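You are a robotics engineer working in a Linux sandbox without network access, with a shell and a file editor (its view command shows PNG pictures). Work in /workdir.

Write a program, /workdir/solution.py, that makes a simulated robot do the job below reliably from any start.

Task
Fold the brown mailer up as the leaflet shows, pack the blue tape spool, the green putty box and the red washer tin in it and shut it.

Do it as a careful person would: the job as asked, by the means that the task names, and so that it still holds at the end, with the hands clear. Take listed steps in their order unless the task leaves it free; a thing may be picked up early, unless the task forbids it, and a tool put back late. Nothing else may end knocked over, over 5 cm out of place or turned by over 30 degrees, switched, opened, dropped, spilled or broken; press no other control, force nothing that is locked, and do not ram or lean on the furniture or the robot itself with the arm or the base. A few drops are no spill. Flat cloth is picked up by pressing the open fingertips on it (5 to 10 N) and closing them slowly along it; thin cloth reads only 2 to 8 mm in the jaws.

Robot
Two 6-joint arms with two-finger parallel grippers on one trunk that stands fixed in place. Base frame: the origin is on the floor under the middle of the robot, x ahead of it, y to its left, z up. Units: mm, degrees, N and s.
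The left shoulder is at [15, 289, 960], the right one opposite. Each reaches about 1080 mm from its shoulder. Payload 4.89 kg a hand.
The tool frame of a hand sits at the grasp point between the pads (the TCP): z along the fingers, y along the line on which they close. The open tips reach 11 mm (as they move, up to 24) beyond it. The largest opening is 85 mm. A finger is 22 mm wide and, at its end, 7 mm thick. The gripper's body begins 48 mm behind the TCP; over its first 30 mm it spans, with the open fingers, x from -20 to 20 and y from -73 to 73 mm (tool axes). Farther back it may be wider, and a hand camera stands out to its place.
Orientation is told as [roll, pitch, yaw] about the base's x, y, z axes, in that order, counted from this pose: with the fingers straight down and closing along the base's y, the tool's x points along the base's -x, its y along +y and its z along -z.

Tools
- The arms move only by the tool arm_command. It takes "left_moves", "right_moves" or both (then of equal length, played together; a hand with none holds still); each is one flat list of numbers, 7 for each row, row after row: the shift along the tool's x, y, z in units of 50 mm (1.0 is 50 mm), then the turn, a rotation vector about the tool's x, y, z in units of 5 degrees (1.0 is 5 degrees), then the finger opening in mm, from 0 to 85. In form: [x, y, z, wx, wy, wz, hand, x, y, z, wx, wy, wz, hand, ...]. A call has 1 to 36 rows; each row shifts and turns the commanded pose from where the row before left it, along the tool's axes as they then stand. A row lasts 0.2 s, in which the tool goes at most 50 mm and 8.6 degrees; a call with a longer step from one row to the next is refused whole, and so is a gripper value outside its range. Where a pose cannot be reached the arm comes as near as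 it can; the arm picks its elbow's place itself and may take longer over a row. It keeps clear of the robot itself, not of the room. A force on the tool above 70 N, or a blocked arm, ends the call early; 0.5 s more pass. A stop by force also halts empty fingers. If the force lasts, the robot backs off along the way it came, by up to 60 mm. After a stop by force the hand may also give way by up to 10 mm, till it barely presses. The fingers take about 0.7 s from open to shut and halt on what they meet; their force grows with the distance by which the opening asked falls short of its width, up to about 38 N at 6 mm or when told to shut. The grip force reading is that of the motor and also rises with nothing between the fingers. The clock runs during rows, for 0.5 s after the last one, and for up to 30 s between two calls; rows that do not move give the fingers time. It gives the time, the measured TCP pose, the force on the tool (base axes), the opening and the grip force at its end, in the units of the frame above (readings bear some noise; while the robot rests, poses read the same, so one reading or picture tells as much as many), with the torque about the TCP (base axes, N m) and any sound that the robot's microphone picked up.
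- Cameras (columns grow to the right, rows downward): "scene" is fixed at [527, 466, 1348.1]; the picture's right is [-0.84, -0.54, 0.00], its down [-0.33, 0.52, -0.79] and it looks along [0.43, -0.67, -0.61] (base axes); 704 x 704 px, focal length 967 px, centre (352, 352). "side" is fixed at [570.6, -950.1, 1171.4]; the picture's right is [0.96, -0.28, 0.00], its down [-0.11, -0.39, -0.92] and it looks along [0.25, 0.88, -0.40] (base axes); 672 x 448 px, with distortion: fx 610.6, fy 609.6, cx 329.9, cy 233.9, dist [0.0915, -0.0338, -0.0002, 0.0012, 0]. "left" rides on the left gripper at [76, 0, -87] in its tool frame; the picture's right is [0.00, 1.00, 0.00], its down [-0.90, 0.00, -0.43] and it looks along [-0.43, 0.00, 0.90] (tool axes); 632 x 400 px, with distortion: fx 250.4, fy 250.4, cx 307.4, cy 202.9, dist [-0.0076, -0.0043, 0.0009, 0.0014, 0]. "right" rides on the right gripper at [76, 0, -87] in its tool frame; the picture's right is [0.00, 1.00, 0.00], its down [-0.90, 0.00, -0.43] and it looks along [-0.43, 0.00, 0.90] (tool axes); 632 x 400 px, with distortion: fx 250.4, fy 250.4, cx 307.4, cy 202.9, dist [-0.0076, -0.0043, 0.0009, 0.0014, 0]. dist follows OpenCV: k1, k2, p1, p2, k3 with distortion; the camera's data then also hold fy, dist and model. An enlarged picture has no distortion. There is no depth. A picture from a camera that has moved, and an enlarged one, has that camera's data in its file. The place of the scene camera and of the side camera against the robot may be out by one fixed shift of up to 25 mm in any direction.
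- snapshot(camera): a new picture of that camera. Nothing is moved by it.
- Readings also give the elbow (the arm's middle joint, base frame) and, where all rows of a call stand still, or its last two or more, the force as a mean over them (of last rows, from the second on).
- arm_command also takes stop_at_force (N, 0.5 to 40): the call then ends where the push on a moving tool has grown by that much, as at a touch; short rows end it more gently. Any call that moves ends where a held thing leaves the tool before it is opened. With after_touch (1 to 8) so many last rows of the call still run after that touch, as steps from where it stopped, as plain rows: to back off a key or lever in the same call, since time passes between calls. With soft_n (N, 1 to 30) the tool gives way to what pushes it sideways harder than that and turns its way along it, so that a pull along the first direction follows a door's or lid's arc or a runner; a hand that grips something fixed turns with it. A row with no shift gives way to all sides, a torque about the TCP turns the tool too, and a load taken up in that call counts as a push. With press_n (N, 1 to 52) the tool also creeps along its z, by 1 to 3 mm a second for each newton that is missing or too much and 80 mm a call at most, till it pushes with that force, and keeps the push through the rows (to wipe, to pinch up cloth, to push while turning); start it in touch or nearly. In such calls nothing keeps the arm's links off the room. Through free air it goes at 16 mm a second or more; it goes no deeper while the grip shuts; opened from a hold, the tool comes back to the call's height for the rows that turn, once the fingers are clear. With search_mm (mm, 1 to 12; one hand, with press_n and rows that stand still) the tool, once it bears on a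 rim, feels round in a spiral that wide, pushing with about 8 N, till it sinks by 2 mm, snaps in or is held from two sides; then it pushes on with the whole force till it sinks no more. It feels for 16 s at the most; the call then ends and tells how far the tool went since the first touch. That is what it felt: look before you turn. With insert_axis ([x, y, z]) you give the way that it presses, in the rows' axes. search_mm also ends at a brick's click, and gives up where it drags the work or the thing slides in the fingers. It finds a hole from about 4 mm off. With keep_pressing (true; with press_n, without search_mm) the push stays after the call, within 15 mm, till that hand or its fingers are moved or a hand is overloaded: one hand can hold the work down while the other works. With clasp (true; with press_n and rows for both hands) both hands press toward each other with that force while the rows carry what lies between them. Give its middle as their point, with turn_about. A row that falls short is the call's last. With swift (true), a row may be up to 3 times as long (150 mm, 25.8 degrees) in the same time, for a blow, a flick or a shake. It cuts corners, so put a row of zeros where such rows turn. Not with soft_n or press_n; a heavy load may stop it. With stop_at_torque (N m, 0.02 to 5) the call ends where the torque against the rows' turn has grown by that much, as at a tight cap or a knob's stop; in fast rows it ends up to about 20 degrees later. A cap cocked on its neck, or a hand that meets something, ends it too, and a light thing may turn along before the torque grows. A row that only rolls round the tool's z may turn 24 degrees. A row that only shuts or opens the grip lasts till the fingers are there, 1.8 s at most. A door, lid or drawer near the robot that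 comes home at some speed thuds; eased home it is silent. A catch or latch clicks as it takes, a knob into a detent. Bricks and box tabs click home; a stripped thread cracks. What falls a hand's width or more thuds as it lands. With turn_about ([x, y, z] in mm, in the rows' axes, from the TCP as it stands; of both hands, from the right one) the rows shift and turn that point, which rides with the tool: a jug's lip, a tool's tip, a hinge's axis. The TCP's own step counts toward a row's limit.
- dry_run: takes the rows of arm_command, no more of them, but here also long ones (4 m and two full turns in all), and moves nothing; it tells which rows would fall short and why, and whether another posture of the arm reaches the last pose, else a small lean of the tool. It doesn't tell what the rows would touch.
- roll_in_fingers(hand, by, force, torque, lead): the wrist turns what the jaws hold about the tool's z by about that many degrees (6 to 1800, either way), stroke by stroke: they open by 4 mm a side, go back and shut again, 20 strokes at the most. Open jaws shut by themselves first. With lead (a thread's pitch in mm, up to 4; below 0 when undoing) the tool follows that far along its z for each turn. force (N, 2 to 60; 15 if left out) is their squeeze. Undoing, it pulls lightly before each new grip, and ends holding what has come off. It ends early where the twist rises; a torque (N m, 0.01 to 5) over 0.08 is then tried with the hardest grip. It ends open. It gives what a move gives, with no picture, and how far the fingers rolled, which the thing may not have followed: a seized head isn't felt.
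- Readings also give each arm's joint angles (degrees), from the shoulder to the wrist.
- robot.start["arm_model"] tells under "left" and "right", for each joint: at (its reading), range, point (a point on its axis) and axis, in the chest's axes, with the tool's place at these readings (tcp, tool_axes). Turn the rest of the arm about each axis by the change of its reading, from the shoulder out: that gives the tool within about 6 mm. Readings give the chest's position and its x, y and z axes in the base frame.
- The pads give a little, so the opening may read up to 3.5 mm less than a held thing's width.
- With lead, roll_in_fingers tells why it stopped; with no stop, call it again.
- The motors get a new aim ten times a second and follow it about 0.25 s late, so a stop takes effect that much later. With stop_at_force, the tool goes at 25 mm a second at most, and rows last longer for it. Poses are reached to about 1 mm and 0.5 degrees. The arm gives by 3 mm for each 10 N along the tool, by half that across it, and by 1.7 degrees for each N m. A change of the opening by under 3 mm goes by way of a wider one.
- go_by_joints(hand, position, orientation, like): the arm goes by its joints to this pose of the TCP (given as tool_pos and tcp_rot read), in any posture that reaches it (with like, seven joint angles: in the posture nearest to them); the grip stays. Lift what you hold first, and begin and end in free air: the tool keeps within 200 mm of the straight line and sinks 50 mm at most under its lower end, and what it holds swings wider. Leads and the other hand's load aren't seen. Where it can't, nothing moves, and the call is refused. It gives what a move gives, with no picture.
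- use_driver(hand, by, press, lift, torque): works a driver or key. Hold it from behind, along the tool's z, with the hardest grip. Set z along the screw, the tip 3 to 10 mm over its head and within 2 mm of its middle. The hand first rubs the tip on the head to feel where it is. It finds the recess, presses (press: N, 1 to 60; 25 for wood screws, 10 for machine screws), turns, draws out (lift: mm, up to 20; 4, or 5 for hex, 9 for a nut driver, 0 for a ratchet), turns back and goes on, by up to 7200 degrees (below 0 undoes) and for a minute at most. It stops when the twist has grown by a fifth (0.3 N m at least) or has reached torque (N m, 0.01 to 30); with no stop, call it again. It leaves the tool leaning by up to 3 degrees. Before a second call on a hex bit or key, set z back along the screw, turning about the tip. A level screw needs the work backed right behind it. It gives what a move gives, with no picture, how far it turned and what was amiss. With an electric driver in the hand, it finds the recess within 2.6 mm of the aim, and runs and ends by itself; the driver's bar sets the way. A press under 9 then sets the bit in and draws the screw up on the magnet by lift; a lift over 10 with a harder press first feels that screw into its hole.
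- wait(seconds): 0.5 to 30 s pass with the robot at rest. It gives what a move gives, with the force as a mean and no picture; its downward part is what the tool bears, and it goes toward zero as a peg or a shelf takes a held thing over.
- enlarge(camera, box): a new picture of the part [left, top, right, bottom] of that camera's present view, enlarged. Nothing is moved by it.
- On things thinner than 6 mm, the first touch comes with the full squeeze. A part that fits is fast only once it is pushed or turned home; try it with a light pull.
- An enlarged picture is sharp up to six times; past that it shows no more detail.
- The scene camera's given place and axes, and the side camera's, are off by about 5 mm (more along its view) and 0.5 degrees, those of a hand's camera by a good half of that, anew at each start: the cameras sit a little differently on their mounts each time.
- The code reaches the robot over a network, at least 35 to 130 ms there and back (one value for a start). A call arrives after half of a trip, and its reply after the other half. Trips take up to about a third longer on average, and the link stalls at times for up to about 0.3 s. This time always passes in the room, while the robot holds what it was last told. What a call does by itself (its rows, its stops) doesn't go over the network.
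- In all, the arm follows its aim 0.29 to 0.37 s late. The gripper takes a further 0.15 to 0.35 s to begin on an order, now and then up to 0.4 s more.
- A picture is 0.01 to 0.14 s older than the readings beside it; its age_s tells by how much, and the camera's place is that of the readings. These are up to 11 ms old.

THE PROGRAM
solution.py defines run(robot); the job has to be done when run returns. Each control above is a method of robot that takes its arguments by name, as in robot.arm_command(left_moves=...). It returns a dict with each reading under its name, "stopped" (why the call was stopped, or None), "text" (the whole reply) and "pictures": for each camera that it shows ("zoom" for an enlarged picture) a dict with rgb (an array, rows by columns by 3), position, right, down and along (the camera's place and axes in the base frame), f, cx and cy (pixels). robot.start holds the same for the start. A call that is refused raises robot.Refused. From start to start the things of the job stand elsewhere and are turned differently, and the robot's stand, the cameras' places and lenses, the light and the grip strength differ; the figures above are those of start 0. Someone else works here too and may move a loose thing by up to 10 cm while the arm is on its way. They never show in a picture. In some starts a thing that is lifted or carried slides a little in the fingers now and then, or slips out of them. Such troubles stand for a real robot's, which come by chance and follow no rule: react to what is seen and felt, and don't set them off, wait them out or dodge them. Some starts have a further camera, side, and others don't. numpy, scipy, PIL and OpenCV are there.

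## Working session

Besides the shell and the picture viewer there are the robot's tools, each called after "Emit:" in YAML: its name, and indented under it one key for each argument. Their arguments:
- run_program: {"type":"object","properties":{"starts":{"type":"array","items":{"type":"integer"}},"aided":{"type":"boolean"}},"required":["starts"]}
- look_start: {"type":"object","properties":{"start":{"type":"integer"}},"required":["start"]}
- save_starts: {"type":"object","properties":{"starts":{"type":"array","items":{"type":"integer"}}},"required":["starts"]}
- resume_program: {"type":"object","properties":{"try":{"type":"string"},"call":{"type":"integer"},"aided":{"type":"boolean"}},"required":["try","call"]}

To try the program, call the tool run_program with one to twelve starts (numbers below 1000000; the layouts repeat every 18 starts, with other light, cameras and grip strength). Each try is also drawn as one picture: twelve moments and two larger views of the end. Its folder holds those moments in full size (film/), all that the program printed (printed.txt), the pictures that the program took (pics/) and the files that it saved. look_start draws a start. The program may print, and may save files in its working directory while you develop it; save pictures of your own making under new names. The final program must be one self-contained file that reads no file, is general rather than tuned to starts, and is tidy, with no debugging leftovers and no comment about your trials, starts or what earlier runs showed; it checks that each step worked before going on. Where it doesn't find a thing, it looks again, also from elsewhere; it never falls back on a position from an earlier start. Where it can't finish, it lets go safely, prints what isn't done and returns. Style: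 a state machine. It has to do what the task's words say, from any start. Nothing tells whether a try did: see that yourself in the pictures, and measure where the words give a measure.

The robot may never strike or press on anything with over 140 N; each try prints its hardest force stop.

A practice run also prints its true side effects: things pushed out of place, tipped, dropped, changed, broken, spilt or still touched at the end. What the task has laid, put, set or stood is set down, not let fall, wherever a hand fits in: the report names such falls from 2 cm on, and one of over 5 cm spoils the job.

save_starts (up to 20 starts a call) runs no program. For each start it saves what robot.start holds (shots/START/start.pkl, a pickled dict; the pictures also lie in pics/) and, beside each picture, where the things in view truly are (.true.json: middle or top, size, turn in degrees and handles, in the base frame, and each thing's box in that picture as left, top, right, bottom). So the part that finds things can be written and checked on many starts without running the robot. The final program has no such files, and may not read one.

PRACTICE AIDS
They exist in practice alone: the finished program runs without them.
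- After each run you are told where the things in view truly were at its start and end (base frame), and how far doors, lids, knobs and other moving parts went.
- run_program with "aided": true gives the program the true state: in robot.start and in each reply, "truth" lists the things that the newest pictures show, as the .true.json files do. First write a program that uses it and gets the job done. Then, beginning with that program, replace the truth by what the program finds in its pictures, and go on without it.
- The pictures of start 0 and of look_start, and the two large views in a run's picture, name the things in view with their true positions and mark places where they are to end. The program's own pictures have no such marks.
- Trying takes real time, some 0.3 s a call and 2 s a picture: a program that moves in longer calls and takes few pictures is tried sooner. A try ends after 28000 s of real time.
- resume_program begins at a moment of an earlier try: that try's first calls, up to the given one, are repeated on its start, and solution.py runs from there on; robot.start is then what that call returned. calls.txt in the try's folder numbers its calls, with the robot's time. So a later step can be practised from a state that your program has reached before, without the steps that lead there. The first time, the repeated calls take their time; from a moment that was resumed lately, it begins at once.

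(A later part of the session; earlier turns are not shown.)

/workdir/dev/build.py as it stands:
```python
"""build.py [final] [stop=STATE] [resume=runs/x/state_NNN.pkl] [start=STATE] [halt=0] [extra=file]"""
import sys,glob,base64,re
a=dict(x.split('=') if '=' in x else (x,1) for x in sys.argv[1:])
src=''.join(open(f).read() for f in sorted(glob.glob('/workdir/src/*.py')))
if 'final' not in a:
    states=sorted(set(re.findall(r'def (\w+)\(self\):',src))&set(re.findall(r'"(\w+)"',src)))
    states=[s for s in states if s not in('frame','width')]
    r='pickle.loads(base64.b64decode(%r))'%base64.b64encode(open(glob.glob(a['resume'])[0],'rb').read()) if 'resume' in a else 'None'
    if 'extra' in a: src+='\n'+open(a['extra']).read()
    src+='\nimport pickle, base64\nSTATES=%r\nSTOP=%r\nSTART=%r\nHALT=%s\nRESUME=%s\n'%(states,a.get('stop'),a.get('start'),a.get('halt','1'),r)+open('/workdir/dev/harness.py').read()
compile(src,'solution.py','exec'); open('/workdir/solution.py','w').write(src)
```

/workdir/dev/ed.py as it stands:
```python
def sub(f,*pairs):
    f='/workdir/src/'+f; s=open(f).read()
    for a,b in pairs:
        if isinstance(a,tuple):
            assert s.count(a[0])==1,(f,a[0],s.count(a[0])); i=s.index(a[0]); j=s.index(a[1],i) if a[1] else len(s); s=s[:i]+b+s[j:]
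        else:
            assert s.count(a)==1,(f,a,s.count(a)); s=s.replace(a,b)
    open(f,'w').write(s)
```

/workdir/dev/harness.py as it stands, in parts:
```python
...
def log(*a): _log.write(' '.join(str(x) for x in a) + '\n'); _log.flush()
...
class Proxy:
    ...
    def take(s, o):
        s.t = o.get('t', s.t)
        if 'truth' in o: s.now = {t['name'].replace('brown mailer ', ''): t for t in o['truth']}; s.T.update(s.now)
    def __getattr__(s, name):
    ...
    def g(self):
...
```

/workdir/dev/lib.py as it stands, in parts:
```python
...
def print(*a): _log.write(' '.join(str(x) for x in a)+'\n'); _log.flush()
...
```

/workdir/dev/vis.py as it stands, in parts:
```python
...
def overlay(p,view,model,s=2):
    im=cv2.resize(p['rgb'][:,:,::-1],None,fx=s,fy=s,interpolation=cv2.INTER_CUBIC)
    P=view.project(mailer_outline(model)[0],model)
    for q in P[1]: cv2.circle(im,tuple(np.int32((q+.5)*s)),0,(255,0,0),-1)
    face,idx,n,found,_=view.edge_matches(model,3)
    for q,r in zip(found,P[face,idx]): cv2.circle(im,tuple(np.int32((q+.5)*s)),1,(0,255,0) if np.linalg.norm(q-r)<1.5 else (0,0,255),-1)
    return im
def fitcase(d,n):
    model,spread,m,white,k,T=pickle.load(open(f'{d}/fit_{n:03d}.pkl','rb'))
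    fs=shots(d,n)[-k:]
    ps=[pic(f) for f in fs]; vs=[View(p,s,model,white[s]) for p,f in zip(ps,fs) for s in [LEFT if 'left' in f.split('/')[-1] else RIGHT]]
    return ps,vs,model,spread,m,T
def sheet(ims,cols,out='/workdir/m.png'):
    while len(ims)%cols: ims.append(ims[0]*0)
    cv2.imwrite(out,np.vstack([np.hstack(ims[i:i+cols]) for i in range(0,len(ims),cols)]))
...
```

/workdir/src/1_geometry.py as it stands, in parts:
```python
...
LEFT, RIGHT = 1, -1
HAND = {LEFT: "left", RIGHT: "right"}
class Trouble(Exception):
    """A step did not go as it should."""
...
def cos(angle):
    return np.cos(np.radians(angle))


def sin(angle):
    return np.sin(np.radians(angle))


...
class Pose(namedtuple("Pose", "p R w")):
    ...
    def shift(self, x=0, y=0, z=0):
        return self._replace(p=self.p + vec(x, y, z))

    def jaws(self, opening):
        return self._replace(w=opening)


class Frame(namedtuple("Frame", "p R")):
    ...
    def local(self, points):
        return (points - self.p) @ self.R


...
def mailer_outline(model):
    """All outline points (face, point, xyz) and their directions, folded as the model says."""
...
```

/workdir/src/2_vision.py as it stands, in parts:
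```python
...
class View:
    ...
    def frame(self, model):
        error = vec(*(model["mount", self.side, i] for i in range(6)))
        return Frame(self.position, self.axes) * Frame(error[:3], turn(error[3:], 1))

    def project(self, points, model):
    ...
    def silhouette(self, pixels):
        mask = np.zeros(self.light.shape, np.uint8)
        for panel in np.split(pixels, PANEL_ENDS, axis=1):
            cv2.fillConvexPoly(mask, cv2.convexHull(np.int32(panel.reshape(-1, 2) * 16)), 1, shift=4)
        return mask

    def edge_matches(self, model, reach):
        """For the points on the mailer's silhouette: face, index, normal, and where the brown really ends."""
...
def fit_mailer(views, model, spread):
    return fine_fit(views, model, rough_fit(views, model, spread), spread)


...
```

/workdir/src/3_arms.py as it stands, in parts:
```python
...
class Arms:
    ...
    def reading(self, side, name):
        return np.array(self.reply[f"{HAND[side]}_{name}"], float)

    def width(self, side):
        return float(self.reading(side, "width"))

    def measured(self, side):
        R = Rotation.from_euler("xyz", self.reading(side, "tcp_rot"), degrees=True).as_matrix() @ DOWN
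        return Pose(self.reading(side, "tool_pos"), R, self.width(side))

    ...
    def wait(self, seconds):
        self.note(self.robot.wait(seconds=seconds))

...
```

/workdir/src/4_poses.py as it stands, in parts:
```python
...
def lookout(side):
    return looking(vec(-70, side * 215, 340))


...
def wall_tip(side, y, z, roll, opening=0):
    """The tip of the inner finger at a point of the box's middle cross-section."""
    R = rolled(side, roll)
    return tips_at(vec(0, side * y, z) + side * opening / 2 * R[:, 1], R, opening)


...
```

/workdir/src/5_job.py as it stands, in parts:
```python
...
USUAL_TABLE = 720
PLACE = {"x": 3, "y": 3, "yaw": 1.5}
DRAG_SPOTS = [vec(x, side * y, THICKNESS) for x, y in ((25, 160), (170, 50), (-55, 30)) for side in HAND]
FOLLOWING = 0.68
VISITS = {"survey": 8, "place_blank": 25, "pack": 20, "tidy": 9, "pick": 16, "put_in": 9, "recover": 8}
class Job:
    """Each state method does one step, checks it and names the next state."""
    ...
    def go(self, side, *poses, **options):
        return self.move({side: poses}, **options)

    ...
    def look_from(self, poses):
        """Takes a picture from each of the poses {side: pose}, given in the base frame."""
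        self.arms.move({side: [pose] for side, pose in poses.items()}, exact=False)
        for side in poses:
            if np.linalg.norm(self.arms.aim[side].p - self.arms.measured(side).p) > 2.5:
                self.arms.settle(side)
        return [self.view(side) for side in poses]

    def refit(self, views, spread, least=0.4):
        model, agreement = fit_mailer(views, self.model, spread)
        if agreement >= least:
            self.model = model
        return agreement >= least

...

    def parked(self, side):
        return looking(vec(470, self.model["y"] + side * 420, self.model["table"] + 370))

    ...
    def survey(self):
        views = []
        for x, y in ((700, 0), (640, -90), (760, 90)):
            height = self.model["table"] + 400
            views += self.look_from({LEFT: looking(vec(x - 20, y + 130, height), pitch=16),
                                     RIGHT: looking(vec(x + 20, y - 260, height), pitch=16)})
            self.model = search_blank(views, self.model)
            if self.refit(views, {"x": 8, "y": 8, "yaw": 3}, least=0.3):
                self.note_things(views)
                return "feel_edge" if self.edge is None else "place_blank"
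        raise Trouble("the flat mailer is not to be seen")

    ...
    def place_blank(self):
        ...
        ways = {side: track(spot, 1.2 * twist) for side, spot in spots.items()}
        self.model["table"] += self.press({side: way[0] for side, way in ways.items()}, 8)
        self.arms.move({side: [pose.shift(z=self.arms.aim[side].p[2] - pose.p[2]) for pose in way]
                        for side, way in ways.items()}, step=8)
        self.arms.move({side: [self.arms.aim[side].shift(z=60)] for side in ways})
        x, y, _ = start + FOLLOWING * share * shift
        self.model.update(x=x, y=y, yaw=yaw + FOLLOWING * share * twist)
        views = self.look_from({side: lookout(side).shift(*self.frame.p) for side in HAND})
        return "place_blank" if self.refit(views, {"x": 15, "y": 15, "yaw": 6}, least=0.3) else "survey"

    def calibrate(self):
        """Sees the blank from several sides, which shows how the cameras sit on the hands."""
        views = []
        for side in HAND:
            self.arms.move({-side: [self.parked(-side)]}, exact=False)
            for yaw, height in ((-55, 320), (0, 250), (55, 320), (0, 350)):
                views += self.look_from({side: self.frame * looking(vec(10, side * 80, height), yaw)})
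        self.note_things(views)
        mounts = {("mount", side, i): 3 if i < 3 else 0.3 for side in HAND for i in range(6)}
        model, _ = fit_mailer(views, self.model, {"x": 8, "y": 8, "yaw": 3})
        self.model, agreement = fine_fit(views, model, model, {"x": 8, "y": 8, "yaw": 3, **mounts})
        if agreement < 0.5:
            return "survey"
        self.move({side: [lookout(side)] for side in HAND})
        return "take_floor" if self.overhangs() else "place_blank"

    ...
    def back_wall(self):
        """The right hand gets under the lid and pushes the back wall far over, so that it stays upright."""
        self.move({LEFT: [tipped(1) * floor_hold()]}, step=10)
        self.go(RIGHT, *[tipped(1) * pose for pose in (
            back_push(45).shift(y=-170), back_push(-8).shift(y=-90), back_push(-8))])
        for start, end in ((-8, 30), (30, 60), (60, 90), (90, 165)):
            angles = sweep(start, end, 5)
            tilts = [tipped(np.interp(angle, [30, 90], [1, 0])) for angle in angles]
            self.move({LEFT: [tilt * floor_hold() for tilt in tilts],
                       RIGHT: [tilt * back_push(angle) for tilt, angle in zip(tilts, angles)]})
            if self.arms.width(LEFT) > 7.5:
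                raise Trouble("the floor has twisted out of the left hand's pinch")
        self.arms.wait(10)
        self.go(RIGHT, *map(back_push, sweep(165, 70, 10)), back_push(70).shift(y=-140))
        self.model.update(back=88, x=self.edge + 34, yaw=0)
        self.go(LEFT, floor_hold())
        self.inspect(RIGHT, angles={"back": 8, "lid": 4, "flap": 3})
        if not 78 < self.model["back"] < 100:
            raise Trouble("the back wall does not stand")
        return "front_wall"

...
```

```bash
cd /workdir; grep -E "^ fit" runs/045_start39/log.txt | head -9 | cut -c1-170; echo; sed -n '/== right_wall/,/== recover/p' runs/045_start46/log.txt | head -34 | sed -E 's/ T [0-9,-]+ y-?[0-9]+ t[0-9]+//' | cut -c1-175; echo; grep -A9 -m1 "== put_in" runs/045_start43/log.txt | cut -c1-120
```

```text
 fit 3 lr q0.45 x=716.4 y=-122.4 yaw=-13.5 err [-2.6 -0.4 -0.5]
 fit 17 lr q0.34 x=667.8 y=-145.1 yaw=-2.8 err [-0.2 -4.1  1.2]
 fit 26 lr q0.31 x=646.4 y=-145.0 yaw=-1.3 err [-2.6 -3.  -0.3]
 fit 44 llllrrrr q0.29 x=651.5 y=-142.6 yaw=-1.9 err [ 2.5 -0.6 -0.9]
 fit 50 r q0.53 x=651.7 y=-141.9 yaw=-1.4 err [ 0.7  1.1 -0.4]
 fit 61 r q0.35 x=655.6 y=-142.2 yaw=-0.5 back=89.0 lid=1.7 flap=0.1 err [0.6 0.8 0.5]
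 fit 63 rr q0.34 x=655.9 y=-142.3 yaw=-0.5 back=89.0 lid=1.9 flap=-0.1 err [ 0.9  1.7 -0.5]
 fit 68 lr q0.34 x=655.6 y=-143.2 yaw=-0.3 front=-1.0 back=89.3 lid=0.9 err [ 0.6 -0.2 -0.3]
 fit 71 lrlr q0.32 x=655.7 y=-143.5 yaw=-0.3 front=-11.8 back=89.1 lid=1.1 err [ 0.7 -0.5 -0.3]

== right_wall call 103 t 255.2 bw85 fw89 liw94 lwt85
  . 104 l[702,-78,847] F[1,0,0] w30.1 bw85 fw89 liw94 lwt85
  . 105 l[702,-76,768] F[1,1,0] w9.7 g34 bw85 fw89 liw95 lwt85
  . 106 r[646,-239,833] F[-1,0,0] w24.1 bw85 fw88 liw95 lwt85
  . 107 r[694,-382,960] F[0,0,-1] w85.4 bw85 fw86 liw95 lwt85
 fit 108 r q0.74 x=701.1 y=-166.5 yaw=0.5 back=84.0 lid=2.3 front=87.4 err [-0.9 -0.5  0.5]
  . 109 r[703,-435,752] F[1,0,0] w0.0 g27 bw85 fw85 liw95 lwt85
  . 110 l[700,-68,768] F[0,1,0] w9.7 g34 bw85 fw85 liw95 lwt85
  . 111 r[702,-380,752] F[0,0,0] w0.0 g27 bw85 fw84 liw95 lwt85
  . 112 l[701,-76,769] F[0,0,0] w9.7 g34 r[702,-382,755] F[0,0,-1] w0.0 g28 bw85 fw84 liw95 lwt85 riw6 row13 rwt7
  . 113 r[702,-282,837] F[0,-1,0] w0.0 g27 bw85 fw84 liw95 lwt85 riw6 row83 rwt7
  . 114 r[702,-250,779] F[0,0,4] w46.1 bw85 fw84 liw95 lwt85 riw26
  . 115 r[702,-247,771] F[0,0,2] w39.8 bw85 fw84 liw95 lwt85 riw45
  . 116 r[701,-246,765] F[0,0,2] w36.6 bw85 fw84 liw95 lwt85 riw56
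  . 117 r[702,-250,761] F[0,2,2] w30.3 bw85 fw84 liw95 lwt85 riw67
  . 118 r[701,-252,759] F[1,2,-1] w25.8 bw85 fw84 liw95 lwt85 riw73
  . 119 r[701,-252,760] F[0,4,-1] w22.0 bw85 fw84 liw95 lwt85 riw75
  . 120 r[701,-254,762] F[0,4,-1] w18.0 bw85 fw84 liw95 lwt85 rwt78
  . 121 r[701,-256,762] F[-1,3,0] w12.7 bw85 fw84 liw95 lwt85 riw106 rwt70
  . 122 r[701,-256,763] F[1,0,-1] w9.0 g8 bw85 fw84 liw95 lwt85 riw110 rwt70
  . 123 l[701,-76,769] F[0,0,0] w9.7 g33 r[701,-256,763] F[0,0,0] w9.0 g9 bw85 fw84 liw95 lwt85 riw110 rwt70
  . 124 r[702,-253,819] F[-1,0,0] w0.0 g27 bw85 fw84 liw95 lwt85 riw109 rwt70
  . 125 r[702,-254,806] F[-5,0,19] w0.0 g24 bw85 fw84 liw95 lwt85 riw109 rwt70
  . 126 r[701,-254,824] F[0,0,0] w0.0 g27 bw85 fw84 liw95 lwt85 riw109 rwt70
  . 127 r[702,-249,779] F[0,-1,0] w45.7 bw85 fw84 liw95 lwt85 riw109 rwt70
  . 128 r[701,-248,770] F[0,0,0] w39.1 bw85 fw84 liw95 lwt85 riw109 rwt70
  . 129 r[701,-247,766] F[0,0,0] w35.8 bw85 fw84 liw95 lwt85 riw109 rwt70
  . 130 r[702,-251,761] F[0,0,1] w29.6 bw85 fw84 liw95 lwt85 riw109 rwt70
  . 131 r[701,-253,759] F[1,0,0] w25.7 bw85 fw84 liw95 lwt85 riw108 rwt70
  . 132 r[701,-255,759] F[0,1,0] w20.9 bw85 fw84 liw95 lwt85 riw100 rwt71
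  . 133 r[702,-256,762] F[-1,2,0] w17.0 bw85 fw84 liw95 lwt85 riw101 rwt72
  . 134 r[701,-257,763] F[0,4,0] w11.6 bw85 fw84 liw95 lwt85 riw107 rwt70
  . 135 r[701,-257,763] F[1,2,0] w9.2 g12 bw85 fw84 liw95 lwt85 riw110 rwt70
  . 136 l[700,-76,769] F[-1,-2,1] w9.7 g33 r[701,-257,763] F[1,2,0] w9.2 g12 bw85 fw84 liw95 lwt85 riw110 rwt70

== put_in call 162 t 357.3 T 695,-165,721 y0 t0 bw87 fw83 liw94 lwt85 riw97 rwt82
  . 163 l[856,177,775] F[0,1,0] w51.6 g22 T 695,-165,721 y0 t0 bw87 fw83 liw94 lwt85 riw97 rwt82
  . 164 l[713,50,775] F[1,1,-1] w51.6 g22 T 695,-165,721 y0 t0 bw87 fw83 liw94 lwt85 riw97 rwt82
  . 165 l[711,10,819] F[0,0,0] w51.6 g22 T 695,-165,721 y0 t0 bw87 fw83 liw94 lwt85 riw97 rwt82
  . 166 l[709,-148,819] F[1,0,0] w50.7 T 695,-165,721 y0 t0 bw87 fw83 liw94 lwt85 riw97 rwt82
  . 167 l[708,-148,817] F[0,0,0] w0.0 g14 T 695,-165,721 y0 t0 bw87 fw83 liw94 lwt85 riw97 rwt82 ! stopped in row 3 (lef
  . 168 l[711,-148,774] F[1,0,0] w0.0 g14 T 695,-165,721 y0 t0 bw87 fw83 liw94 lwt85 riw97 rwt82
  . 169 l[711,-148,765] F[0,0,1] w0.0 g12 T 695,-165,721 y0 t0 bw87 fw83 liw94 lwt85 riw97 rwt82 ! stopped in row 7 (lef
TROUBLE put_in the blue tape spool does not go down into the box
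== recover call 169 t 371.1 T 695,-165,721 y0 t0 bw87 fw83 liw94 lwt85 riw97 rwt82
```

```bash
cd /workdir && cat > dev/press.sh <<'E'
#!/bin/bash
# the rim presses of a run: the line before, and the press itself
awk '/^== (left|right)_wall/{s=1} /^== (pack|recover)/{s=0} s{ if (match($0,/F\[[-0-9]+,[-0-9]+,[0-9][0-9]\] w0\./) || /heard/) {print p2; print $0}; p2=p1; p1=$0 }' $1/log.txt | sed -E 's/ T [0-9,-]+ y-?[0-9]+ t[0-9]+//; s/ l\[[^r]*r\[/ r[/; s/ g[0-9]+//g; s/heard: //' | cut -c1-105
E
chmod +x dev/press.sh; dev/press.sh runs/045_start46 | head -10; for s in 47 43 41; do echo $s; dev/press.sh runs/045_start$s; done; cat > dev/t22.py <<'E'
exec(open('/workdir/dev/vis.py').read())
ps,vs,model,spread,m,T=fitcase('runs/045_start39',61)
a=overlay(ps[0],vs[0],m,1); w=np.uint8(np.clip(vs[0].warmth,-.5,1.5)*127+64)
sheet([a,cv2.cvtColor(w,cv2.COLOR_GRAY2BGR)],2); print(vs[0].white, np.exp(vs[0].white))
E
python3 dev/t22.py
```

```text
  . 98 r[647,-210,772] F[0,2,3] w3.1 bw86 fw89 liw110 lwt70
  . 100 l[701,-78,805] F[-5,1,16] w0.1 bw86 fw89 liw96 lwt85 ! click, click
  . 123 r[701,-256,763] F[0,0,0] w9.0 bw85 fw84 liw95 lwt85 riw110 rwt70
  . 125 r[702,-254,806] F[-5,0,19] w0.0 bw85 fw84 liw95 lwt85 riw109 rwt70
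  . 136 r[701,-257,763] F[1,2,0] w9.2 bw85 fw84 liw95 lwt85 riw110 rwt70
  . 138 r[702,-253,805] F[-6,2,24] w0.0 bw85 fw84 liw95 lwt85 riw71 row52 rwt48
  . 149 r[702,-258,765] F[0,-3,5] w43.7 bw85 fw84 liw95 lwt85 rbe83 rfe83 riw61 row46 rwt58
  . 151 r[702,-254,806] F[-7,2,30] w0.0 bw85 fw84 liw95 lwt85 rbe83 rfe85 riw75 row44 rwt46
  . 177 r[700,-254,799] F[0,2,4] w20.9 bw86 fw83 liw96 lwt85 rbe83 riw70 row43 rwt52 ! stopped in row 5 (
  . 179 r[699,-253,806] F[-7,2,29] w0.0 bw86 fw83 liw96 lwt85 rbe83 riw73 row43 rwt49
47
  . 106 r[645,-212,771] F[-1,-3,0] w2.6 bw87 fw88 liw109 lwt71
  . 108 l[698,-78,805] F[-3,1,13] w0.0 bw87 fw89 liw96 lwt83 ! click, click
  . 134 r[699,-256,764] F[-1,-2,0] w9.3 bw87 fw83 liw97 lwt84 riw104 rwt77
  . 136 r[699,-252,805] F[-5,-1,18] w0.0 bw87 fw83 liw97 lwt84 riw96 rwt84 ! click, click
43
  . 116 r[637,-213,772] F[-1,-2,2] w3.2 bw87 fw88 liw109 lwt71
  . 118 l[693,-82,805] F[-2,0,14] w0.1 bw87 fw88 liw95 lwt85 ! click, click
  . 141 r[692,-255,765] F[0,0,-2] w9.4 bw87 fw84 liw95 lwt85 riw110 rwt70
  . 143 r[693,-252,805] F[-4,0,15] w0.0 bw87 fw84 liw95 lwt85 riw98 rwt82 ! click, click
41
  . 115 r[644,-211,772] F[0,-4,2] w3.0 bw87 fw89 liw110 lwt71 rbe84
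  . 117 l[701,-79,804] F[-3,3,12] w0.0 bw87 fw89 rbe84 ! click, click
  . 140 r[696,-254,763] F[0,-6,-1] w9.5 bw87 fw87 riw110 rwt70
  . 142 r[698,-249,804] F[-2,3,17] w0.2 bw87 fw87 riw109 rwt70
  . 153 r[697,-254,763] F[0,-5,-2] w8.9 bw87 fw87 riw110 rwt70
  . 155 r[698,-250,802] F[-2,1,16] w0.1 bw87 fw87 rwt94 ! click, click
[4.8 4.8 4.8] [120.9 116.8 120.2]
```

View /workdir/m.png

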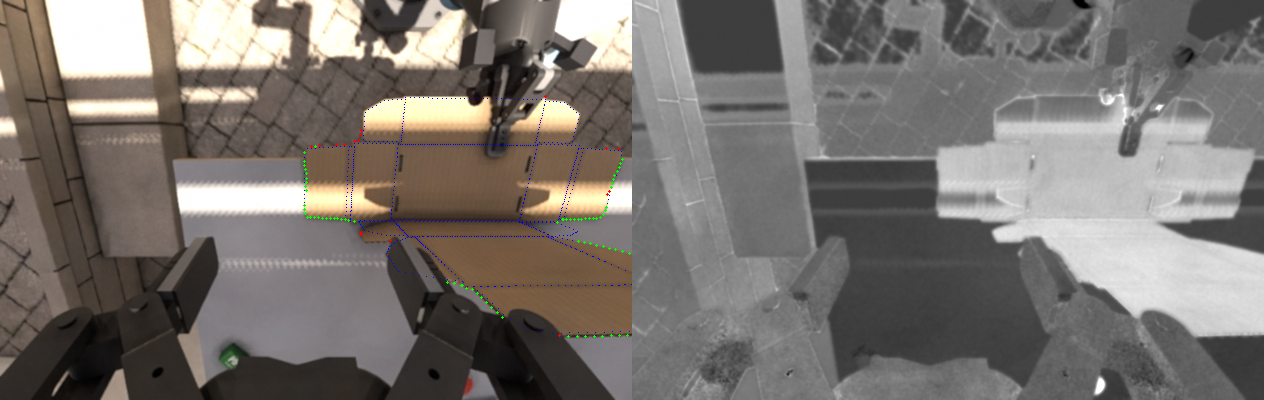

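```bash
cd /workdir && nproc && cat > dev/t23.py <<'E'
exec(open('/workdir/dev/vis.py').read())
import multiprocessing as mp, re, random
cv2.setNumThreads(1)
def stats(vs,m,edge):
    P=mailer_outline(m)[0]; agree=cand=cand2=det=0; cov=[]
    for v in vs:
        face,idx,n,found,c=v.edge_matches(m,3)
        miss=((found-v.project(P[face,idx],m))*n).sum(1); agree+=(abs(miss)<1.5).sum(); cand+=c; det+=len(miss)
        s=v.silhouette(v.project(P,m))>0; s&=(v.light>60)&(v.light<250); cov.append(((v.brown[s]>.5).sum(),s.sum()))
    cov=np.sum(cov,0)
    return agree/max(cand,50),agree/max(det,1),agree/len(vs),cov[0]/max(cov[1],1)
def one(a):
    d,n=a; rng=np.random.default_rng(n+hash(d)%1000)
    try: ps,vs,model,spread,m,T=fitcase(d,n)
    except Exception as e: return None
    if len(vs)>2: return None
    good=stats(vs,m,0)
    r=rng.uniform(20,100); a=rng.uniform(0,360)
    w={**m,'x':m['x']+r*cos(a),'y':m['y']+r*sin(a),'yaw':m['yaw']+rng.uniform(-8,8)}
    m2,q=fit_mailer(vs,w,spread); err=np.hypot(m2['x']-m['x'],m2['y']-m['y'])
    return d[-2:],n,good,stats(vs,m2,0),err
cases=[(d,int(f[-7:-4])) for d in sorted(glob.glob('runs/045_*')) for f in sorted(glob.glob(d+'/fit_*.pkl'))]
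with mp.Pool(4) as p: R=[r for r in p.map(one,cases) if r]
pickle.dump(R,open('/tmp/R.pkl','wb'))
G=np.array([r[2] for r in R]); B=np.array([r[3] for r in R if r[4]>6])
np.set_printoptions(precision=2)
print(len(G),len(B)); print('good',np.percentile(G,[0,2,10,50],axis=0).T); print('bad',np.percentile(B,[50,90,98,100],axis=0).T)
for r in sorted(R,key=lambda r:r[2][0])[:8]: print(r[0],r[1],np.array(r[2]))
print()
for r in sorted([r for r in R if r[4]>6],key=lambda r:-r[3][0])[:8]: print(r[0],r[1],np.array(r[3]),round(r[4]),np.array(r[2]))
E
OMP_NUM_THREADS=1 OPENBLAS_NUM_THREADS=1 python3 dev/t23.py
```

```text
2
215 185
good [[  0.22   0.32   0.44   0.66]
 [  0.44   0.61   0.72   0.89]
 [ 56.5   68.64 111.5  155.  ]
 [  0.79   0.81   0.83   0.91]]
bad [[  0.02   0.19   0.34   0.51]
 [  0.5    0.86   1.     1.  ]
 [  4.    40.9   84.2  114.  ]
 [  0.68   0.86   0.92   0.93]]
32 16 [ 0.22  0.44 56.5   0.93]
39 26 [ 0.31  0.59 84.    0.94]
32 37 [ 0.32  0.52 84.    0.94]
39 92 [ 0.32  0.79 67.    0.96]
39 86 [ 0.32  0.83 67.5   0.97]
39 98 [ 0.32  0.82 68.5   0.97]
39 80 [ 0.32  0.85 68.5   0.97]
39 74 [ 0.33  0.86 70.    0.97]

41 319 [  0.51   0.97 114.     0.77] 49 [  0.96   0.98 222.5    0.97]
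36 321 [ 0.42  0.93 93.5   0.8 ] 41 [  0.87   0.95 160.     0.98]
41 75 [  0.41   0.84 100.     0.9 ] 55 [  0.57   0.91 160.     0.91]
52 129 [ 0.35  0.94 81.    0.83] 23 [  0.63   0.79 154.     0.89]
39 26 [ 0.34  0.75 91.    0.93] 6 [ 0.31  0.59 84.    0.94]
51 194 [ 0.29  0.92 70.    0.74] 32 [  0.74   0.9  160.     0.83]
40 89 [ 0.26  0.5  58.    0.88] 18 [  0.7    0.94 172.     0.88]
52 245 [ 0.25  0.94 55.5   0.69] 24 [  0.8    0.94 154.     0.81]
```

```bash
cd /workdir && cat > dev/t24.py <<'E'
exec(open('/workdir/dev/vis.py').read())
import multiprocessing as mp, zlib
cv2.setNumThreads(1)
def stats(vs,m):
    P=mailer_outline(m)[0]; agree=cand=bare=area=0
    for v in vs:
        face,idx,n,found,c=v.edge_matches(m,3)
        miss=((found-v.project(P[face,idx],m))*n).sum(1); agree+=(abs(miss)<1.5).sum(); cand+=c
        s=cv2.erode(v.silhouette(v.project(P,m)),np.ones((5,5)))>0
        table=(abs(v.warmth)<0.3)&(v.light>60)&(v.light<245)&(abs(v.tint['green'])<0.08)
        bare+=(s&table).sum(); area+=s.sum()
    return agree/max(cand,50),agree/len(vs),bare/max(area,1)*100
def one(a):
    d,n=a; rng=np.random.default_rng(n+zlib.crc32(d.encode()))
    try: ps,vs,model,spread,m,T=fitcase(d,n)
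    except Exception as e: return None
    if len(vs)>2: return None
    good=stats(vs,m)
    r=rng.uniform(15,80); a=rng.uniform(0,360)
    w={**m,'x':m['x']+r*cos(a),'y':m['y']+r*sin(a),'yaw':m['yaw']+rng.uniform(-8,8)}
    m2,q=fit_mailer(vs,w,spread); err=np.hypot(m2['x']-m['x'],m2['y']-m['y'])
    t=T['brown mailer']['centre']
    return d[-2:],n,good,stats(vs,m2),err,np.hypot(m['x']-t[0],m['y']-t[1])
cases=[(d,int(f[-7:-4])) for d in sorted(glob.glob('runs/045_*')) for f in sorted(glob.glob(d+'/fit_*.pkl'))]
with mp.Pool(2) as p: R=[r for r in p.map(one,cases) if r]
G=np.array([r[2] for r in R]); B=np.array([r[3] for r in R if r[4]>6])
np.set_printoptions(precision=2)
print(len(G),len(B)); print('good',np.percentile(G,[0,2,50,90,98,100],axis=0).T); print('bad',np.percentile(B,[0,2,10,50,90,100],axis=0).T)
for r in sorted(R,key=lambda r:-r[2][2])[:6]+sorted(R,key=lambda r:r[2][0])[:3]: print(r[0],r[1],np.array(r[2]),round(r[5]))
print()
for r in sorted([r for r in R if r[4]>6],key=lambda r:-r[3][0])[:10]: print(r[0],r[1],np.array(r[3]),round(r[4]),np.array(r[2]))
E
OMP_NUM_THREADS=1 OPENBLAS_NUM_THREADS=1 python3 dev/t24.py
```

```text
215 171
good [[  0.22   0.32   0.66   0.82   0.9    0.96]
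 [ 56.5   68.64 155.   180.   211.88 222.5 ]
 [  0.     0.01   4.87   8.78  11.94  16.82]]
bad [[  0.     0.     0.     0.03   0.25   0.45]
 [  0.     0.     0.5    6.    57.   127.  ]
 [  2.28   3.96   6.53  18.45  31.22  52.25]]
46 161 [  0.44 123.    16.82] 4
46 220 [  0.42 100.    16.49] 2
36 66 [  0.63 177.    14.41] 2
36 58 [  0.57 161.    13.81] 2
40 67 [  0.57 158.    11.97] 2
40 75 [  0.56 148.    11.86] 1
32 16 [ 0.22 56.5   4.36] 11
39 26 [ 0.31 84.    1.93] 4
32 37 [ 0.32 84.    3.3 ] 6

47 66 [  0.45 127.     5.89] 25 [  0.62 172.     2.86]
36 321 [ 0.43 95.5   6.08] 32 [  0.87 160.     0.02]
41 75 [  0.42 105.     8.37] 43 [  0.57 160.     5.8 ]
41 83 [  0.41 122.     9.85] 18 [  0.51 145.     7.21]
41 89 [ 0.38 98.    9.31] 33 [  0.65 159.     4.56]
36 80 [ 0.37 81.    7.65] 13 [  0.66 162.     7.96]
52 304 [ 0.37 68.5  19.78] 50 [  0.92 179.     0.01]
39 26 [ 0.34 90.5   2.28] 6 [ 0.31 84.    1.93]
43 282 [ 0.32 57.   29.33] 78 [  0.87 172.     0.01]
32 16 [ 0.32 82.5   4.18] 8 [ 0.22 56.5   4.36]
```

```bash
cd /workdir && cat > /tmp/e3.py <<'E'
exec(open('/workdir/dev/ed.py').read())
sub('5_job.py',
(('    def refit(self','    def parked('),'''    def refit(self, views, spread, least):
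        """Fits the mailer near where it was and, if that is in doubt, farther off; tells whether the fit is good."""
        model, agreement = fit_mailer(views, self.model, spread)
        if agreement < 0.55:
            wide = fit_mailer(views, self.model, {**spread, **FAR_PLACE})
            if wide[1] > agreement + 0.05:
                model, agreement = wide
        if agreement >= least:
            self.model = model
        return agreement >= least

    def inspect(self, *sides, angles=()):
        """Finds the mailer anew from the lookouts, along with the fold angles that are in doubt."""
        spread = {**PLACE, **dict(angles)}
        views = self.look_from({side: self.frame * lookout(side) for side in sides})
        if self.refit(views, spread, 0.33):
            return
        views += self.look_from({side: self.frame * lookout(side).shift(-50, side * 50, 30) for side in sides})
        if not self.refit(views, spread, 0.2):
            raise Trouble("the mailer is not seen where it should be")

'''),
('''PLACE = {"x": 3, "y": 3, "yaw": 1.5}
''','''PLACE = {"x": 3, "y": 3, "yaw": 1.5}
FAR_PLACE = {"x": 45, "y": 45, "yaw": 10}
'''),
('{"x": 8, "y": 8, "yaw": 3}, least=0.3)','{"x": 8, "y": 8, "yaw": 3}, 0.2)'),
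('{"x": 15, "y": 15, "yaw": 6}, least=0.3)','{"x": 15, "y": 15, "yaw": 6}, 0.25)'),
('if agreement < 0.5:\n            return "survey"','if agreement < 0.35:\n            return "survey"'),
('''        self.model.update(back=88, x=self.edge + 34, yaw=0)
''','''        self.model.update({("back ear", side): -20 for side in HAND}, back=88, x=self.edge + 34, yaw=0)
'''))
E
python3 /tmp/e3.py
cat > dev/x_tabs.py <<'E'
def fine(self, tag):
    T = self.robot.T; a = {k: T['right ' + k]['now'] for k in ('outer wall', 'wall top', 'inner wall')}
    o, r, i = a.values()
    y = 93.4 + 58 * cos(o) + 6.9 * cos(o + r) + 58.7 * cos(o + r + i); z = 1.5 + 58 * sin(o) + 6.9 * sin(o + r) + 58.7 * sin(o + r + i)
    log('FINE', tag, o, r, i, 'tab y %.2f z %.2f' % (y, z), 'fw', T['front wall']['now'], 'bw', T['back wall']['now'], 'ears', T['right front ear']['now'], T['right back ear']['now'], 'w', self.arms.width(RIGHT), 'F', self.arms.reading(RIGHT, 'ft_force'), 'clicks', self.arms.clicks)
def experiment(self):
    self.model.update(x=701.1, y=-166.5, yaw=0.5); self.model['yaw'] = 0.5
    for s in HAND: self.arms.aim[s] = self.arms.measured(s).jaws(0 if s == LEFT else 6)
    self.arms.wait(0.5); fine(self, 'squeezed')
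    self.go(RIGHT, *[wall_tip(RIGHT, 75, z, 0, 30) for z in (18, 18, 18)]); fine(self, 'open')
    self.go(RIGHT, *[wall_tip(RIGHT, 90, 22, 0, 0)] * 3, step=5); fine(self, 'pinch')
    for z in (20, 18, 16, 14):
        self.go(RIGHT, wall_tip(RIGHT, 90, z, 0, 0), step=2); fine(self, z)
    self.go(RIGHT, *[wall_tip(RIGHT, 90, z, 0, 30) for z in (18, 18, 75)]); fine(self, 'open')
    raise SystemExit
Job.experiment = experiment
E
python3 dev/build.py resume=runs/045_start46/state_103.pkl start=experiment extra=dev/x_tabs.py
```

```text
(no output)
```

Emit:
resume_program:
  try: "045_start46"
  call: 122
  aided: true

```text
start 46: the program ran to its end; ended at 298 s after 1 calls; force stops 0; side effects: kit box right side is still touched; kit box right inner is still touched; kit box left side is still touched; kit box left inner is still touched; picture: runs/046_start46/film.png
truly, at the start (base frame, mm): brown mailer middle [717.0, -97.0, 721.0], turned -91.0 degrees; blue tape spool middle [913.0, 81.0, 728.0], turned -70.0 degrees; brown mailer inside top [721.0, -97.0, 723.0], turned -91.0 degrees; green putty box middle [876.0, -390.0, 729.0], turned 166.0 degrees; red washer tin middle [888.0, 267.0, 728.0], turned 99.0 degrees; brown mailer right front ear middle [633.0, -209.0, 721.0], turned to -0.0 degrees (shut 90.0, open 0.0); brown mailer right wall top middle [714.0, -252.0, 721.0], turned to 0.0 degrees (shut 90.0, open 0.0); brown mailer right inner wall middle [713.0, -283.0, 721.0], turned to 0.0 degrees (shut 90.0, open 0.0); brown mailer right outer wall middle [714.0, -219.0, 721.0], turned to -0.0 degrees (shut 90.0, open 0.0); brown mailer front wall middle [634.0, -95.0, 721.0], turned to -0.0 degrees (shut 90.0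, open 0.0); brown mailer right back ear middle [796.0, -212.0, 721.0], turned to 0.0 degrees (shut 90.0, open 0.0); brown mailer back wall middle [800.0, -99.0, 721.0], turned to -0.0 degrees (shut 90.0, open 0.0); brown mailer left front ear middle [638.0, 18.0, 721.0], turned to -0.0 degrees (shut 90.0, open 0.0); brown mailer left inner wall middle [721.0, 90.0, 721.0], turned to 0.0 degrees (shut 90.0, open 0.0); brown mailer right lid wing middle [880.0, -203.0, 721.0], turned to 0.0 degrees (shut 90.0, open 0.0); brown mailer left outer wall middle [719.0, 26.0, 721.0], turned to -0.0 degrees (shut 90.0, open 0.0)
truly, at the end (base frame, mm): brown mailer middle [700.0, -166.0, 723.0], turned -90.0 degrees; blue tape spool middle [913.0, 81.0, 728.0], turned -70.0 degrees; brown mailer inside top [704.0, -166.0, 724.0], turned -90.0 degrees; green putty box middle [876.0, -390.0, 729.0], turned 166.0 degrees; red washer tin middle [888.0, 267.0, 728.0], turned 99.0 degrees; brown mailer right inner wall middle [701.0, -253.0, 755.0], turned to 109.8 degrees (shut 90.0, open 0.0); brown mailer right outer wall middle [701.0, -260.0, 752.0], turned to 89.9 degrees (shut 90.0, open 0.0); brown mailer left wall top middle [700.0, -76.0, 781.0], turned to 84.6 degrees (shut 90.0, open 0.0); brown mailer left inner wall middle [700.0, -80.0, 753.0], turned to 95.9 degrees (shut 90.0, open 0.0); brown mailer left outer wall middle [700.0, -73.0, 752.0], turned to 89.9 degrees (shut 90.0, open 0.0); brown mailer right wall top middle [701.0, -256.0, 782.0], turned to 70.3 degrees (shut 90.0, open 0.0); brown mailer right back ear middle [732.0, -256.0, 752.0], turned to 89.5 degrees (shut 90.0, open 0.0); brown mailer right front ear middle [667.0, -257.0, 753.0],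 turned to 89.5 degrees (shut 90.0, open 0.0); brown mailer left back ear middle [732.0, -76.0, 751.0], turned to 89.5 degrees (shut 90.0, open 0.0); brown mailer left front ear middle [667.0, -76.0, 753.0], turned to 89.5 degrees (shut 90.0, open 0.0); brown mailer left lid wing middle [760.0, -63.0, 833.0], turned to 0.1 degrees (shut 90.0, open 0.0)
truly, parts that move: brown mailer right front ear turns from 90 (shut) to 0 (open) degrees: -0 at the start, -0 to 152.5 on the way, 89.5 at the end; brown mailer right wall top turns from 90 (shut) to 0 (open) degrees: 0 at the start, -0.1 to 90.5 on the way, 70.3 at the end; brown mailer right inner wall turns from 90 (shut) to 0 (open) degrees: 0 at the start, 0 to 109.8 on the way, 109.8 at the end; brown mailer right outer wall turns from 90 (shut) to 0 (open) degrees: -0 at the start, -0 to 90.4 on the way, 89.9 at the end; brown mailer front wall turns from 90 (shut) to 0 (open) degrees: -0 at the start, -0.6 to 89.4 on the way, 84.3 at the end; brown mailer right back ear turns from 90 (shut) to 0 (open) degrees: 0 at the start, -35.1 to 151.4 on the way, 89.5 at the end; brown mailer back wall turns from 90 (shut) to 0 (open) degrees: -0 at the start, -0.2 to 150.6 on the way, 86.9 at the end; brown mailer left front ear turns from 90 (shut) to 0 (open) degrees: -0 at the start, -0 to 152.7 on the way, 89.5 at the end
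```

```bash
cd /workdir && d=$(ls -d runs/046*); grep -E "FINE|Error|heard" $d/log.txt | cut -c1-170
```

```text
    log('FINE', tag, o, r, i, 'tab y %.2f z %.2f' % (y, z), 'fw', T['front wall']['now'], 'bw', T['back wall']['now'], 'ears', T['right front ear']['now'], T['right back 
KeyError: 'front wall'
```

```bash
cd /workdir && python3 - <<'E'
s=open('dev/x_tabs.py').read()
s=s.replace("T['front wall']['now'], 'bw', T['back wall']['now']","T.get('front wall',{}).get('now'), 'bw', T.get('back wall',{}).get('now'), T['brown mailer']['centre']")
open('dev/x_tabs.py','w').write(s)
E
python3 dev/build.py resume=runs/045_start46/state_103.pkl start=experiment extra=dev/x_tabs.py
```

```text
(no output)
```

Emit:
resume_program:
  try: "045_start46"
  call: 122
  aided: true

```text
start 46: the program ran to its end; ended at 307 s after 8 calls; force stops 0; side effects: kit box left side is still touched; kit box left inner is still touched; picture: runs/047_start46/film.png
truly, at the start (base frame, mm): brown mailer middle [717.0, -97.0, 721.0], turned -91.0 degrees; blue tape spool middle [913.0, 81.0, 728.0], turned -70.0 degrees; brown mailer inside top [721.0, -97.0, 723.0], turned -91.0 degrees; green putty box middle [876.0, -390.0, 729.0], turned 166.0 degrees; red washer tin middle [888.0, 267.0, 728.0], turned 99.0 degrees; brown mailer right front ear middle [633.0, -209.0, 721.0], turned to -0.0 degrees (shut 90.0, open 0.0); brown mailer right wall top middle [714.0, -252.0, 721.0], turned to 0.0 degrees (shut 90.0, open 0.0); brown mailer right inner wall middle [713.0, -283.0, 721.0], turned to 0.0 degrees (shut 90.0, open 0.0); brown mailer right outer wall middle [714.0, -219.0, 721.0], turned to -0.0 degrees (shut 90.0, open 0.0); brown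 mailer front wall middle [634.0, -95.0, 721.0], turned to -0.0 degrees (shut 90.0, open 0.0); brown mailer right back ear middle [796.0, -212.0, 721.0], turned to 0.0 degrees (shut 90.0, open 0.0); brown mailer back wall middle [800.0, -99.0, 721.0], turned to -0.0 degrees (shut 90.0, open 0.0); brown mailer left front ear middle [638.0, 18.0, 721.0], turned to -0.0 degrees (shut 90.0, open 0.0); brown mailer left inner wall middle [721.0, 90.0, 721.0], turned to 0.0 degrees (shut 90.0, open 0.0); brown mailer right lid wing middle [880.0, -203.0, 721.0], turned to 0.0 degrees (shut 90.0, open 0.0); brown mailer left outer wall middle [719.0, 26.0, 721.0], turned to -0.0 degrees (shut 90.0, open 0.0)
truly, at the end (base frame, mm): brown mailer middle [700.0, -166.0, 722.0], turned -90.0 degrees; blue tape spool middle [913.0, 81.0, 728.0], turned -70.0 degrees; brown mailer inside top [704.0, -166.0, 723.0], turned -90.0 degrees; green putty box middle [876.0, -390.0, 729.0], turned 166.0 degrees; red washer tin middle [888.0, 267.0, 728.0], turned 99.0 degrees; brown mailer left wall top middle [700.0, -76.0, 780.0], turned to 82.7 degrees (shut 90.0, open 0.0); brown mailer left inner wall middle [700.0, -79.0, 752.0], turned to 97.8 degrees (shut 90.0, open 0.0); brown mailer left outer wall middle [700.0, -72.0, 751.0], turned to 89.6 degrees (shut 90.0, open 0.0); brown mailer left back ear middle [732.0, -76.0, 751.0], turned to 89.5 degrees (shut 90.0, open 0.0); brown mailer left front ear middle [667.0, -76.0, 752.0], turned to 89.4 degrees (shut 90.0, open 0.0); brown mailer right wall top middle [701.0, -256.0, 781.0], turned to 71.2 degrees (shut 90.0, open 0.0); brown mailer right lid wing middle [760.0, -269.0, 832.0], turned to 1.2 degrees (shut 90.0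, open 0.0); brown mailer right inner wall middle [701.0, -252.0, 753.0], turned to 107.8 degrees (shut 90.0, open 0.0); brown mailer right outer wall middle [701.0, -259.0, 751.0], turned to 89.8 degrees (shut 90.0, open 0.0); brown mailer right back ear middle [732.0, -256.0, 750.0], turned to 89.5 degrees (shut 90.0, open 0.0); brown mailer right front ear middle [667.0, -256.0, 752.0], turned to 89.5 degrees (shut 90.0, open 0.0)
truly, parts that move: brown mailer right front ear turns from 90 (shut) to 0 (open) degrees: -0 at the start, -0 to 89.5 on the way, 89.5 at the end; brown mailer right wall top turns from 90 (shut) to 0 (open) degrees: 0 at the start, 0 to 71.2 on the way, 71.2 at the end; brown mailer right inner wall turns from 90 (shut) to 0 (open) degrees: 0 at the start, 0 to 110.1 on the way, 107.8 at the end; brown mailer right outer wall turns from 90 (shut) to 0 (open) degrees: -0 at the start, -0 to 90 on the way, 89.8 at the end; brown mailer front wall turns from 90 (shut) to 0 (open) degrees: -0 at the start, -0 to -0 on the way, -0 at the end; brown mailer right back ear turns from 90 (shut) to 0 (open) degrees: 0 at the start, 0 to 89.5 on the way, 89.5 at the end; brown mailer back wall turns from 90 (shut) to 0 (open) degrees: -0 at the start, -0 to -0 on the way, -0 at the end; brown mailer left front ear turns from 90 (shut) to 0 (open) degrees: -0 at the start, -0 to 89.5 on the way, 89.4 at the end
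```

```bash
cd /workdir && d=$(ls -d runs/047*); grep -E "FINE|Error|heard" $d/log.txt | cut -c1-170
```

```text
FINE squeezed 89.9 70.3 109.8 tab y 87.01 z 3.14 fw None bw None [700.0, -166.0, 723.0] ears 89.5 89.5 w 9.3 F [ 0.8  1.1 -0.5] clicks 2
FINE open 89.8 69.5 109.1 tab y 85.51 z 3.26 fw None bw None [700.0, -166.0, 722.0] ears 89.5 89.5 w 29.5 F [ 0.9 -0.1  1.1] clicks 2
FINE pinch 89.9 70.0 110.1 tab y 87.02 z 3.17 fw None bw None [700.0, -167.0, 723.0] ears 89.5 89.5 w 9.6 F [ 0.5  1.4 -0.3] clicks 2
FINE 20 90.0 70.1 110.0 tab y 87.01 z 3.15 fw None bw None [700.0, -167.0, 722.0] ears 89.5 89.5 w 9.3 F [-0.4  0.6 -0.1] clicks 2
FINE 18 90.0 70.2 109.9 tab y 87.01 z 3.14 fw None bw None [701.0, -166.0, 722.0] ears 89.5 89.5 w 9.3 F [1.7 2.4 2.3] clicks 2
FINE 16 90.0 70.3 109.8 tab y 87.01 z 3.13 fw None bw None [700.0, -167.0, 722.0] ears 89.5 89.5 w 9.3 F [-0.1  3.4  6.5] clicks 2
FINE 14 90.0 70.4 109.7 tab y 87.00 z 3.11 fw None bw None [700.0, -167.0, 722.0] ears 89.5 89.5 w 9.3 F [-1.7  2.5 14.2] clicks 2
FINE open 89.8 71.1 107.8 tab y 85.75 z 3.07 fw None bw None [700.0, -166.0, 722.0] ears 89.5 89.5 w 30.0 F [0.7 0.7 0.6] clicks 2
```

```bash
cd /workdir && python3 - <<'E'
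s=open('dev/x_tabs.py').read()
s=s[:s.index('def experiment')].replace(", 'fw', T.get('front wall',{}).get('now'), 'bw', T.get('back wall',{}).get('now'), T['brown mailer']['centre'], 'ears', T['right front ear']['now'], T['right back ear']['now']",", 'tip', self.frame.local(self.arms.measured(RIGHT).p) - 24.2 * Z")
s+='''def experiment(self):
    self.model.update(x=701.1, y=-166.5, yaw=0.5)
    for s in HAND: self.arms.aim[s] = self.arms.measured(s).jaws(0 if s == LEFT else 6)
    side = RIGHT
    self.arms.wait(1); fine(self, 'squeezed')
    self.go(side, *[wall_tip(side, 75, z, 0, 30) for z in (18, 18, 75)], *[wall_tip(side, 87.5, 75, 0)] * 2); fine(self, 'above')
    for z in (62, 60, 58, 56, 54, 53):
        self.go(side, wall_tip(side, 87.5, z, 0), step=5); fine(self, z)
        if self.arms.clicks > 2: break
    self.arms.wait(3); fine(self, 'wait')
    for y in (85.5, 83.5, 81.5, 85, 88, 90):
        self.go(side, wall_tip(side, y, 53, 0), step=2); fine(self, 'y%s' % y)
    self.go(side, wall_tip(side, 87.5, 80, 0)); fine(self, 'up')
    raise SystemExit
Job.experiment = experiment
'''
open('dev/x_tabs.py','w').write(s)
E
python3 dev/build.py resume=runs/045_start46/state_103.pkl start=experiment extra=dev/x_tabs.py
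```

```text
(no output)
```

Emit:
resume_program:
  try: "045_start46"
  call: 122
  aided: true

```text
start 46: the program ran to its end; ended at 317 s after 16 calls; force stops 0; side effects: kit box left side is still touched; kit box left inner is still touched; picture: runs/048_start46/film.png
truly, at the start (base frame, mm): brown mailer middle [717.0, -97.0, 721.0], turned -91.0 degrees; blue tape spool middle [913.0, 81.0, 728.0], turned -70.0 degrees; brown mailer inside top [721.0, -97.0, 723.0], turned -91.0 degrees; green putty box middle [876.0, -390.0, 729.0], turned 166.0 degrees; red washer tin middle [888.0, 267.0, 728.0], turned 99.0 degrees; brown mailer right front ear middle [633.0, -209.0, 721.0], turned to -0.0 degrees (shut 90.0, open 0.0); brown mailer right wall top middle [714.0, -252.0, 721.0], turned to 0.0 degrees (shut 90.0, open 0.0); brown mailer right inner wall middle [713.0, -283.0, 721.0], turned to 0.0 degrees (shut 90.0, open 0.0); brown mailer right outer wall middle [714.0, -219.0, 721.0], turned to -0.0 degrees (shut 90.0, open 0.0); brown mailer front wall middle [634.0, -95.0, 721.0], turned to -0.0 degrees (shut 90.0, open 0.0); brown mailer right back ear middle [796.0, -212.0, 721.0], turned to 0.0 degrees (shut 90.0, open 0.0); brown mailer back wall middle [800.0, -99.0, 721.0], turned to -0.0 degrees (shut 90.0, open 0.0); brown mailer left front ear middle [638.0, 18.0, 721.0], turned to -0.0 degrees (shut 90.0, open 0.0); brown mailer left inner wall middle [721.0, 90.0, 721.0], turned to 0.0 degrees (shut 90.0, open 0.0); brown mailer right lid wing middle [880.0, -203.0, 721.0], turned to 0.0 degrees (shut 90.0, open 0.0); brown mailer left outer wall middle [719.0, 26.0, 721.0], turned to -0.0 degrees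 (shut 90.0, open 0.0)
truly, at the end (base frame, mm): brown mailer middle [701.0, -166.0, 722.0], turned -90.0 degrees; blue tape spool middle [913.0, 81.0, 728.0], turned -70.0 degrees; brown mailer inside top [705.0, -166.0, 724.0], turned -90.0 degrees; green putty box middle [876.0, -390.0, 729.0], turned 166.0 degrees; red washer tin middle [888.0, 267.0, 728.0], turned 99.0 degrees; brown mailer left wall top middle [700.0, -76.0, 781.0], turned to 84.6 degrees (shut 90.0, open 0.0); brown mailer left inner wall middle [700.0, -79.0, 753.0], turned to 95.9 degrees (shut 90.0, open 0.0); brown mailer left outer wall middle [700.0, -73.0, 752.0], turned to 89.6 degrees (shut 90.0, open 0.0); brown mailer left back ear middle [732.0, -76.0, 751.0], turned to 89.5 degrees (shut 90.0, open 0.0); brown mailer left front ear middle [667.0, -76.0, 753.0], turned to 89.4 degrees (shut 90.0, open 0.0); brown mailer right wall top middle [701.0, -257.0, 781.0], turned to 69.8 degrees (shut 90.0, open 0.0); brown mailer right lid wing middle [760.0, -270.0, 832.0], turned to 1.2 degrees (shut 90.0, open 0.0); brown mailer right inner wall middle [701.0, -252.0, 754.0], turned to 108.1 degrees (shut 90.0, open 0.0); brown mailer right outer wall middle [701.0, -260.0, 751.0], turned to 89.8 degrees (shut 90.0, open 0.0); brown mailer right back ear middle [733.0, -256.0, 750.0], turned to 89.5 degrees (shut 90.0, open 0.0); brown mailer right front ear middle [667.0, -257.0, 752.0], turned to 89.5 degrees (shut 90.0, open 0.0)
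truly, parts that move: brown mailer right front ear turns from 90 (shut) to 0 (open) degrees: -0 at the start, -0 to 90.9 on the way, 89.5 at the end; brown mailer right wall top turns from 90 (shut) to 0 (open) degrees: 0 at the start, 0 to 70.3 on the way, 69.8 at the end; brown mailer right inner wall turns from 90 (shut) to 0 (open) degrees: 0 at the start, 0 to 109.8 on the way, 108.1 at the end; brown mailer right outer wall turns from 90 (shut) to 0 (open) degrees: -0 at the start, -0 to 90.5 on the way, 89.8 at the end; brown mailer front wall turns from 90 (shut) to 0 (open) degrees: -0 at the start, -0 to -0 on the way, -0 at the end; brown mailer right back ear turns from 90 (shut) to 0 (open) degrees: 0 at the start, 0 to 91.1 on the way, 89.5 at the end; brown mailer back wall turns from 90 (shut) to 0 (open) degrees: -0 at the start, -0 to -0 on the way, -0 at the end; brown mailer left front ear turns from 90 (shut) to 0 (open) degrees: -0 at the start, -0 to 89.5 on the way, 89.4 at the end
```

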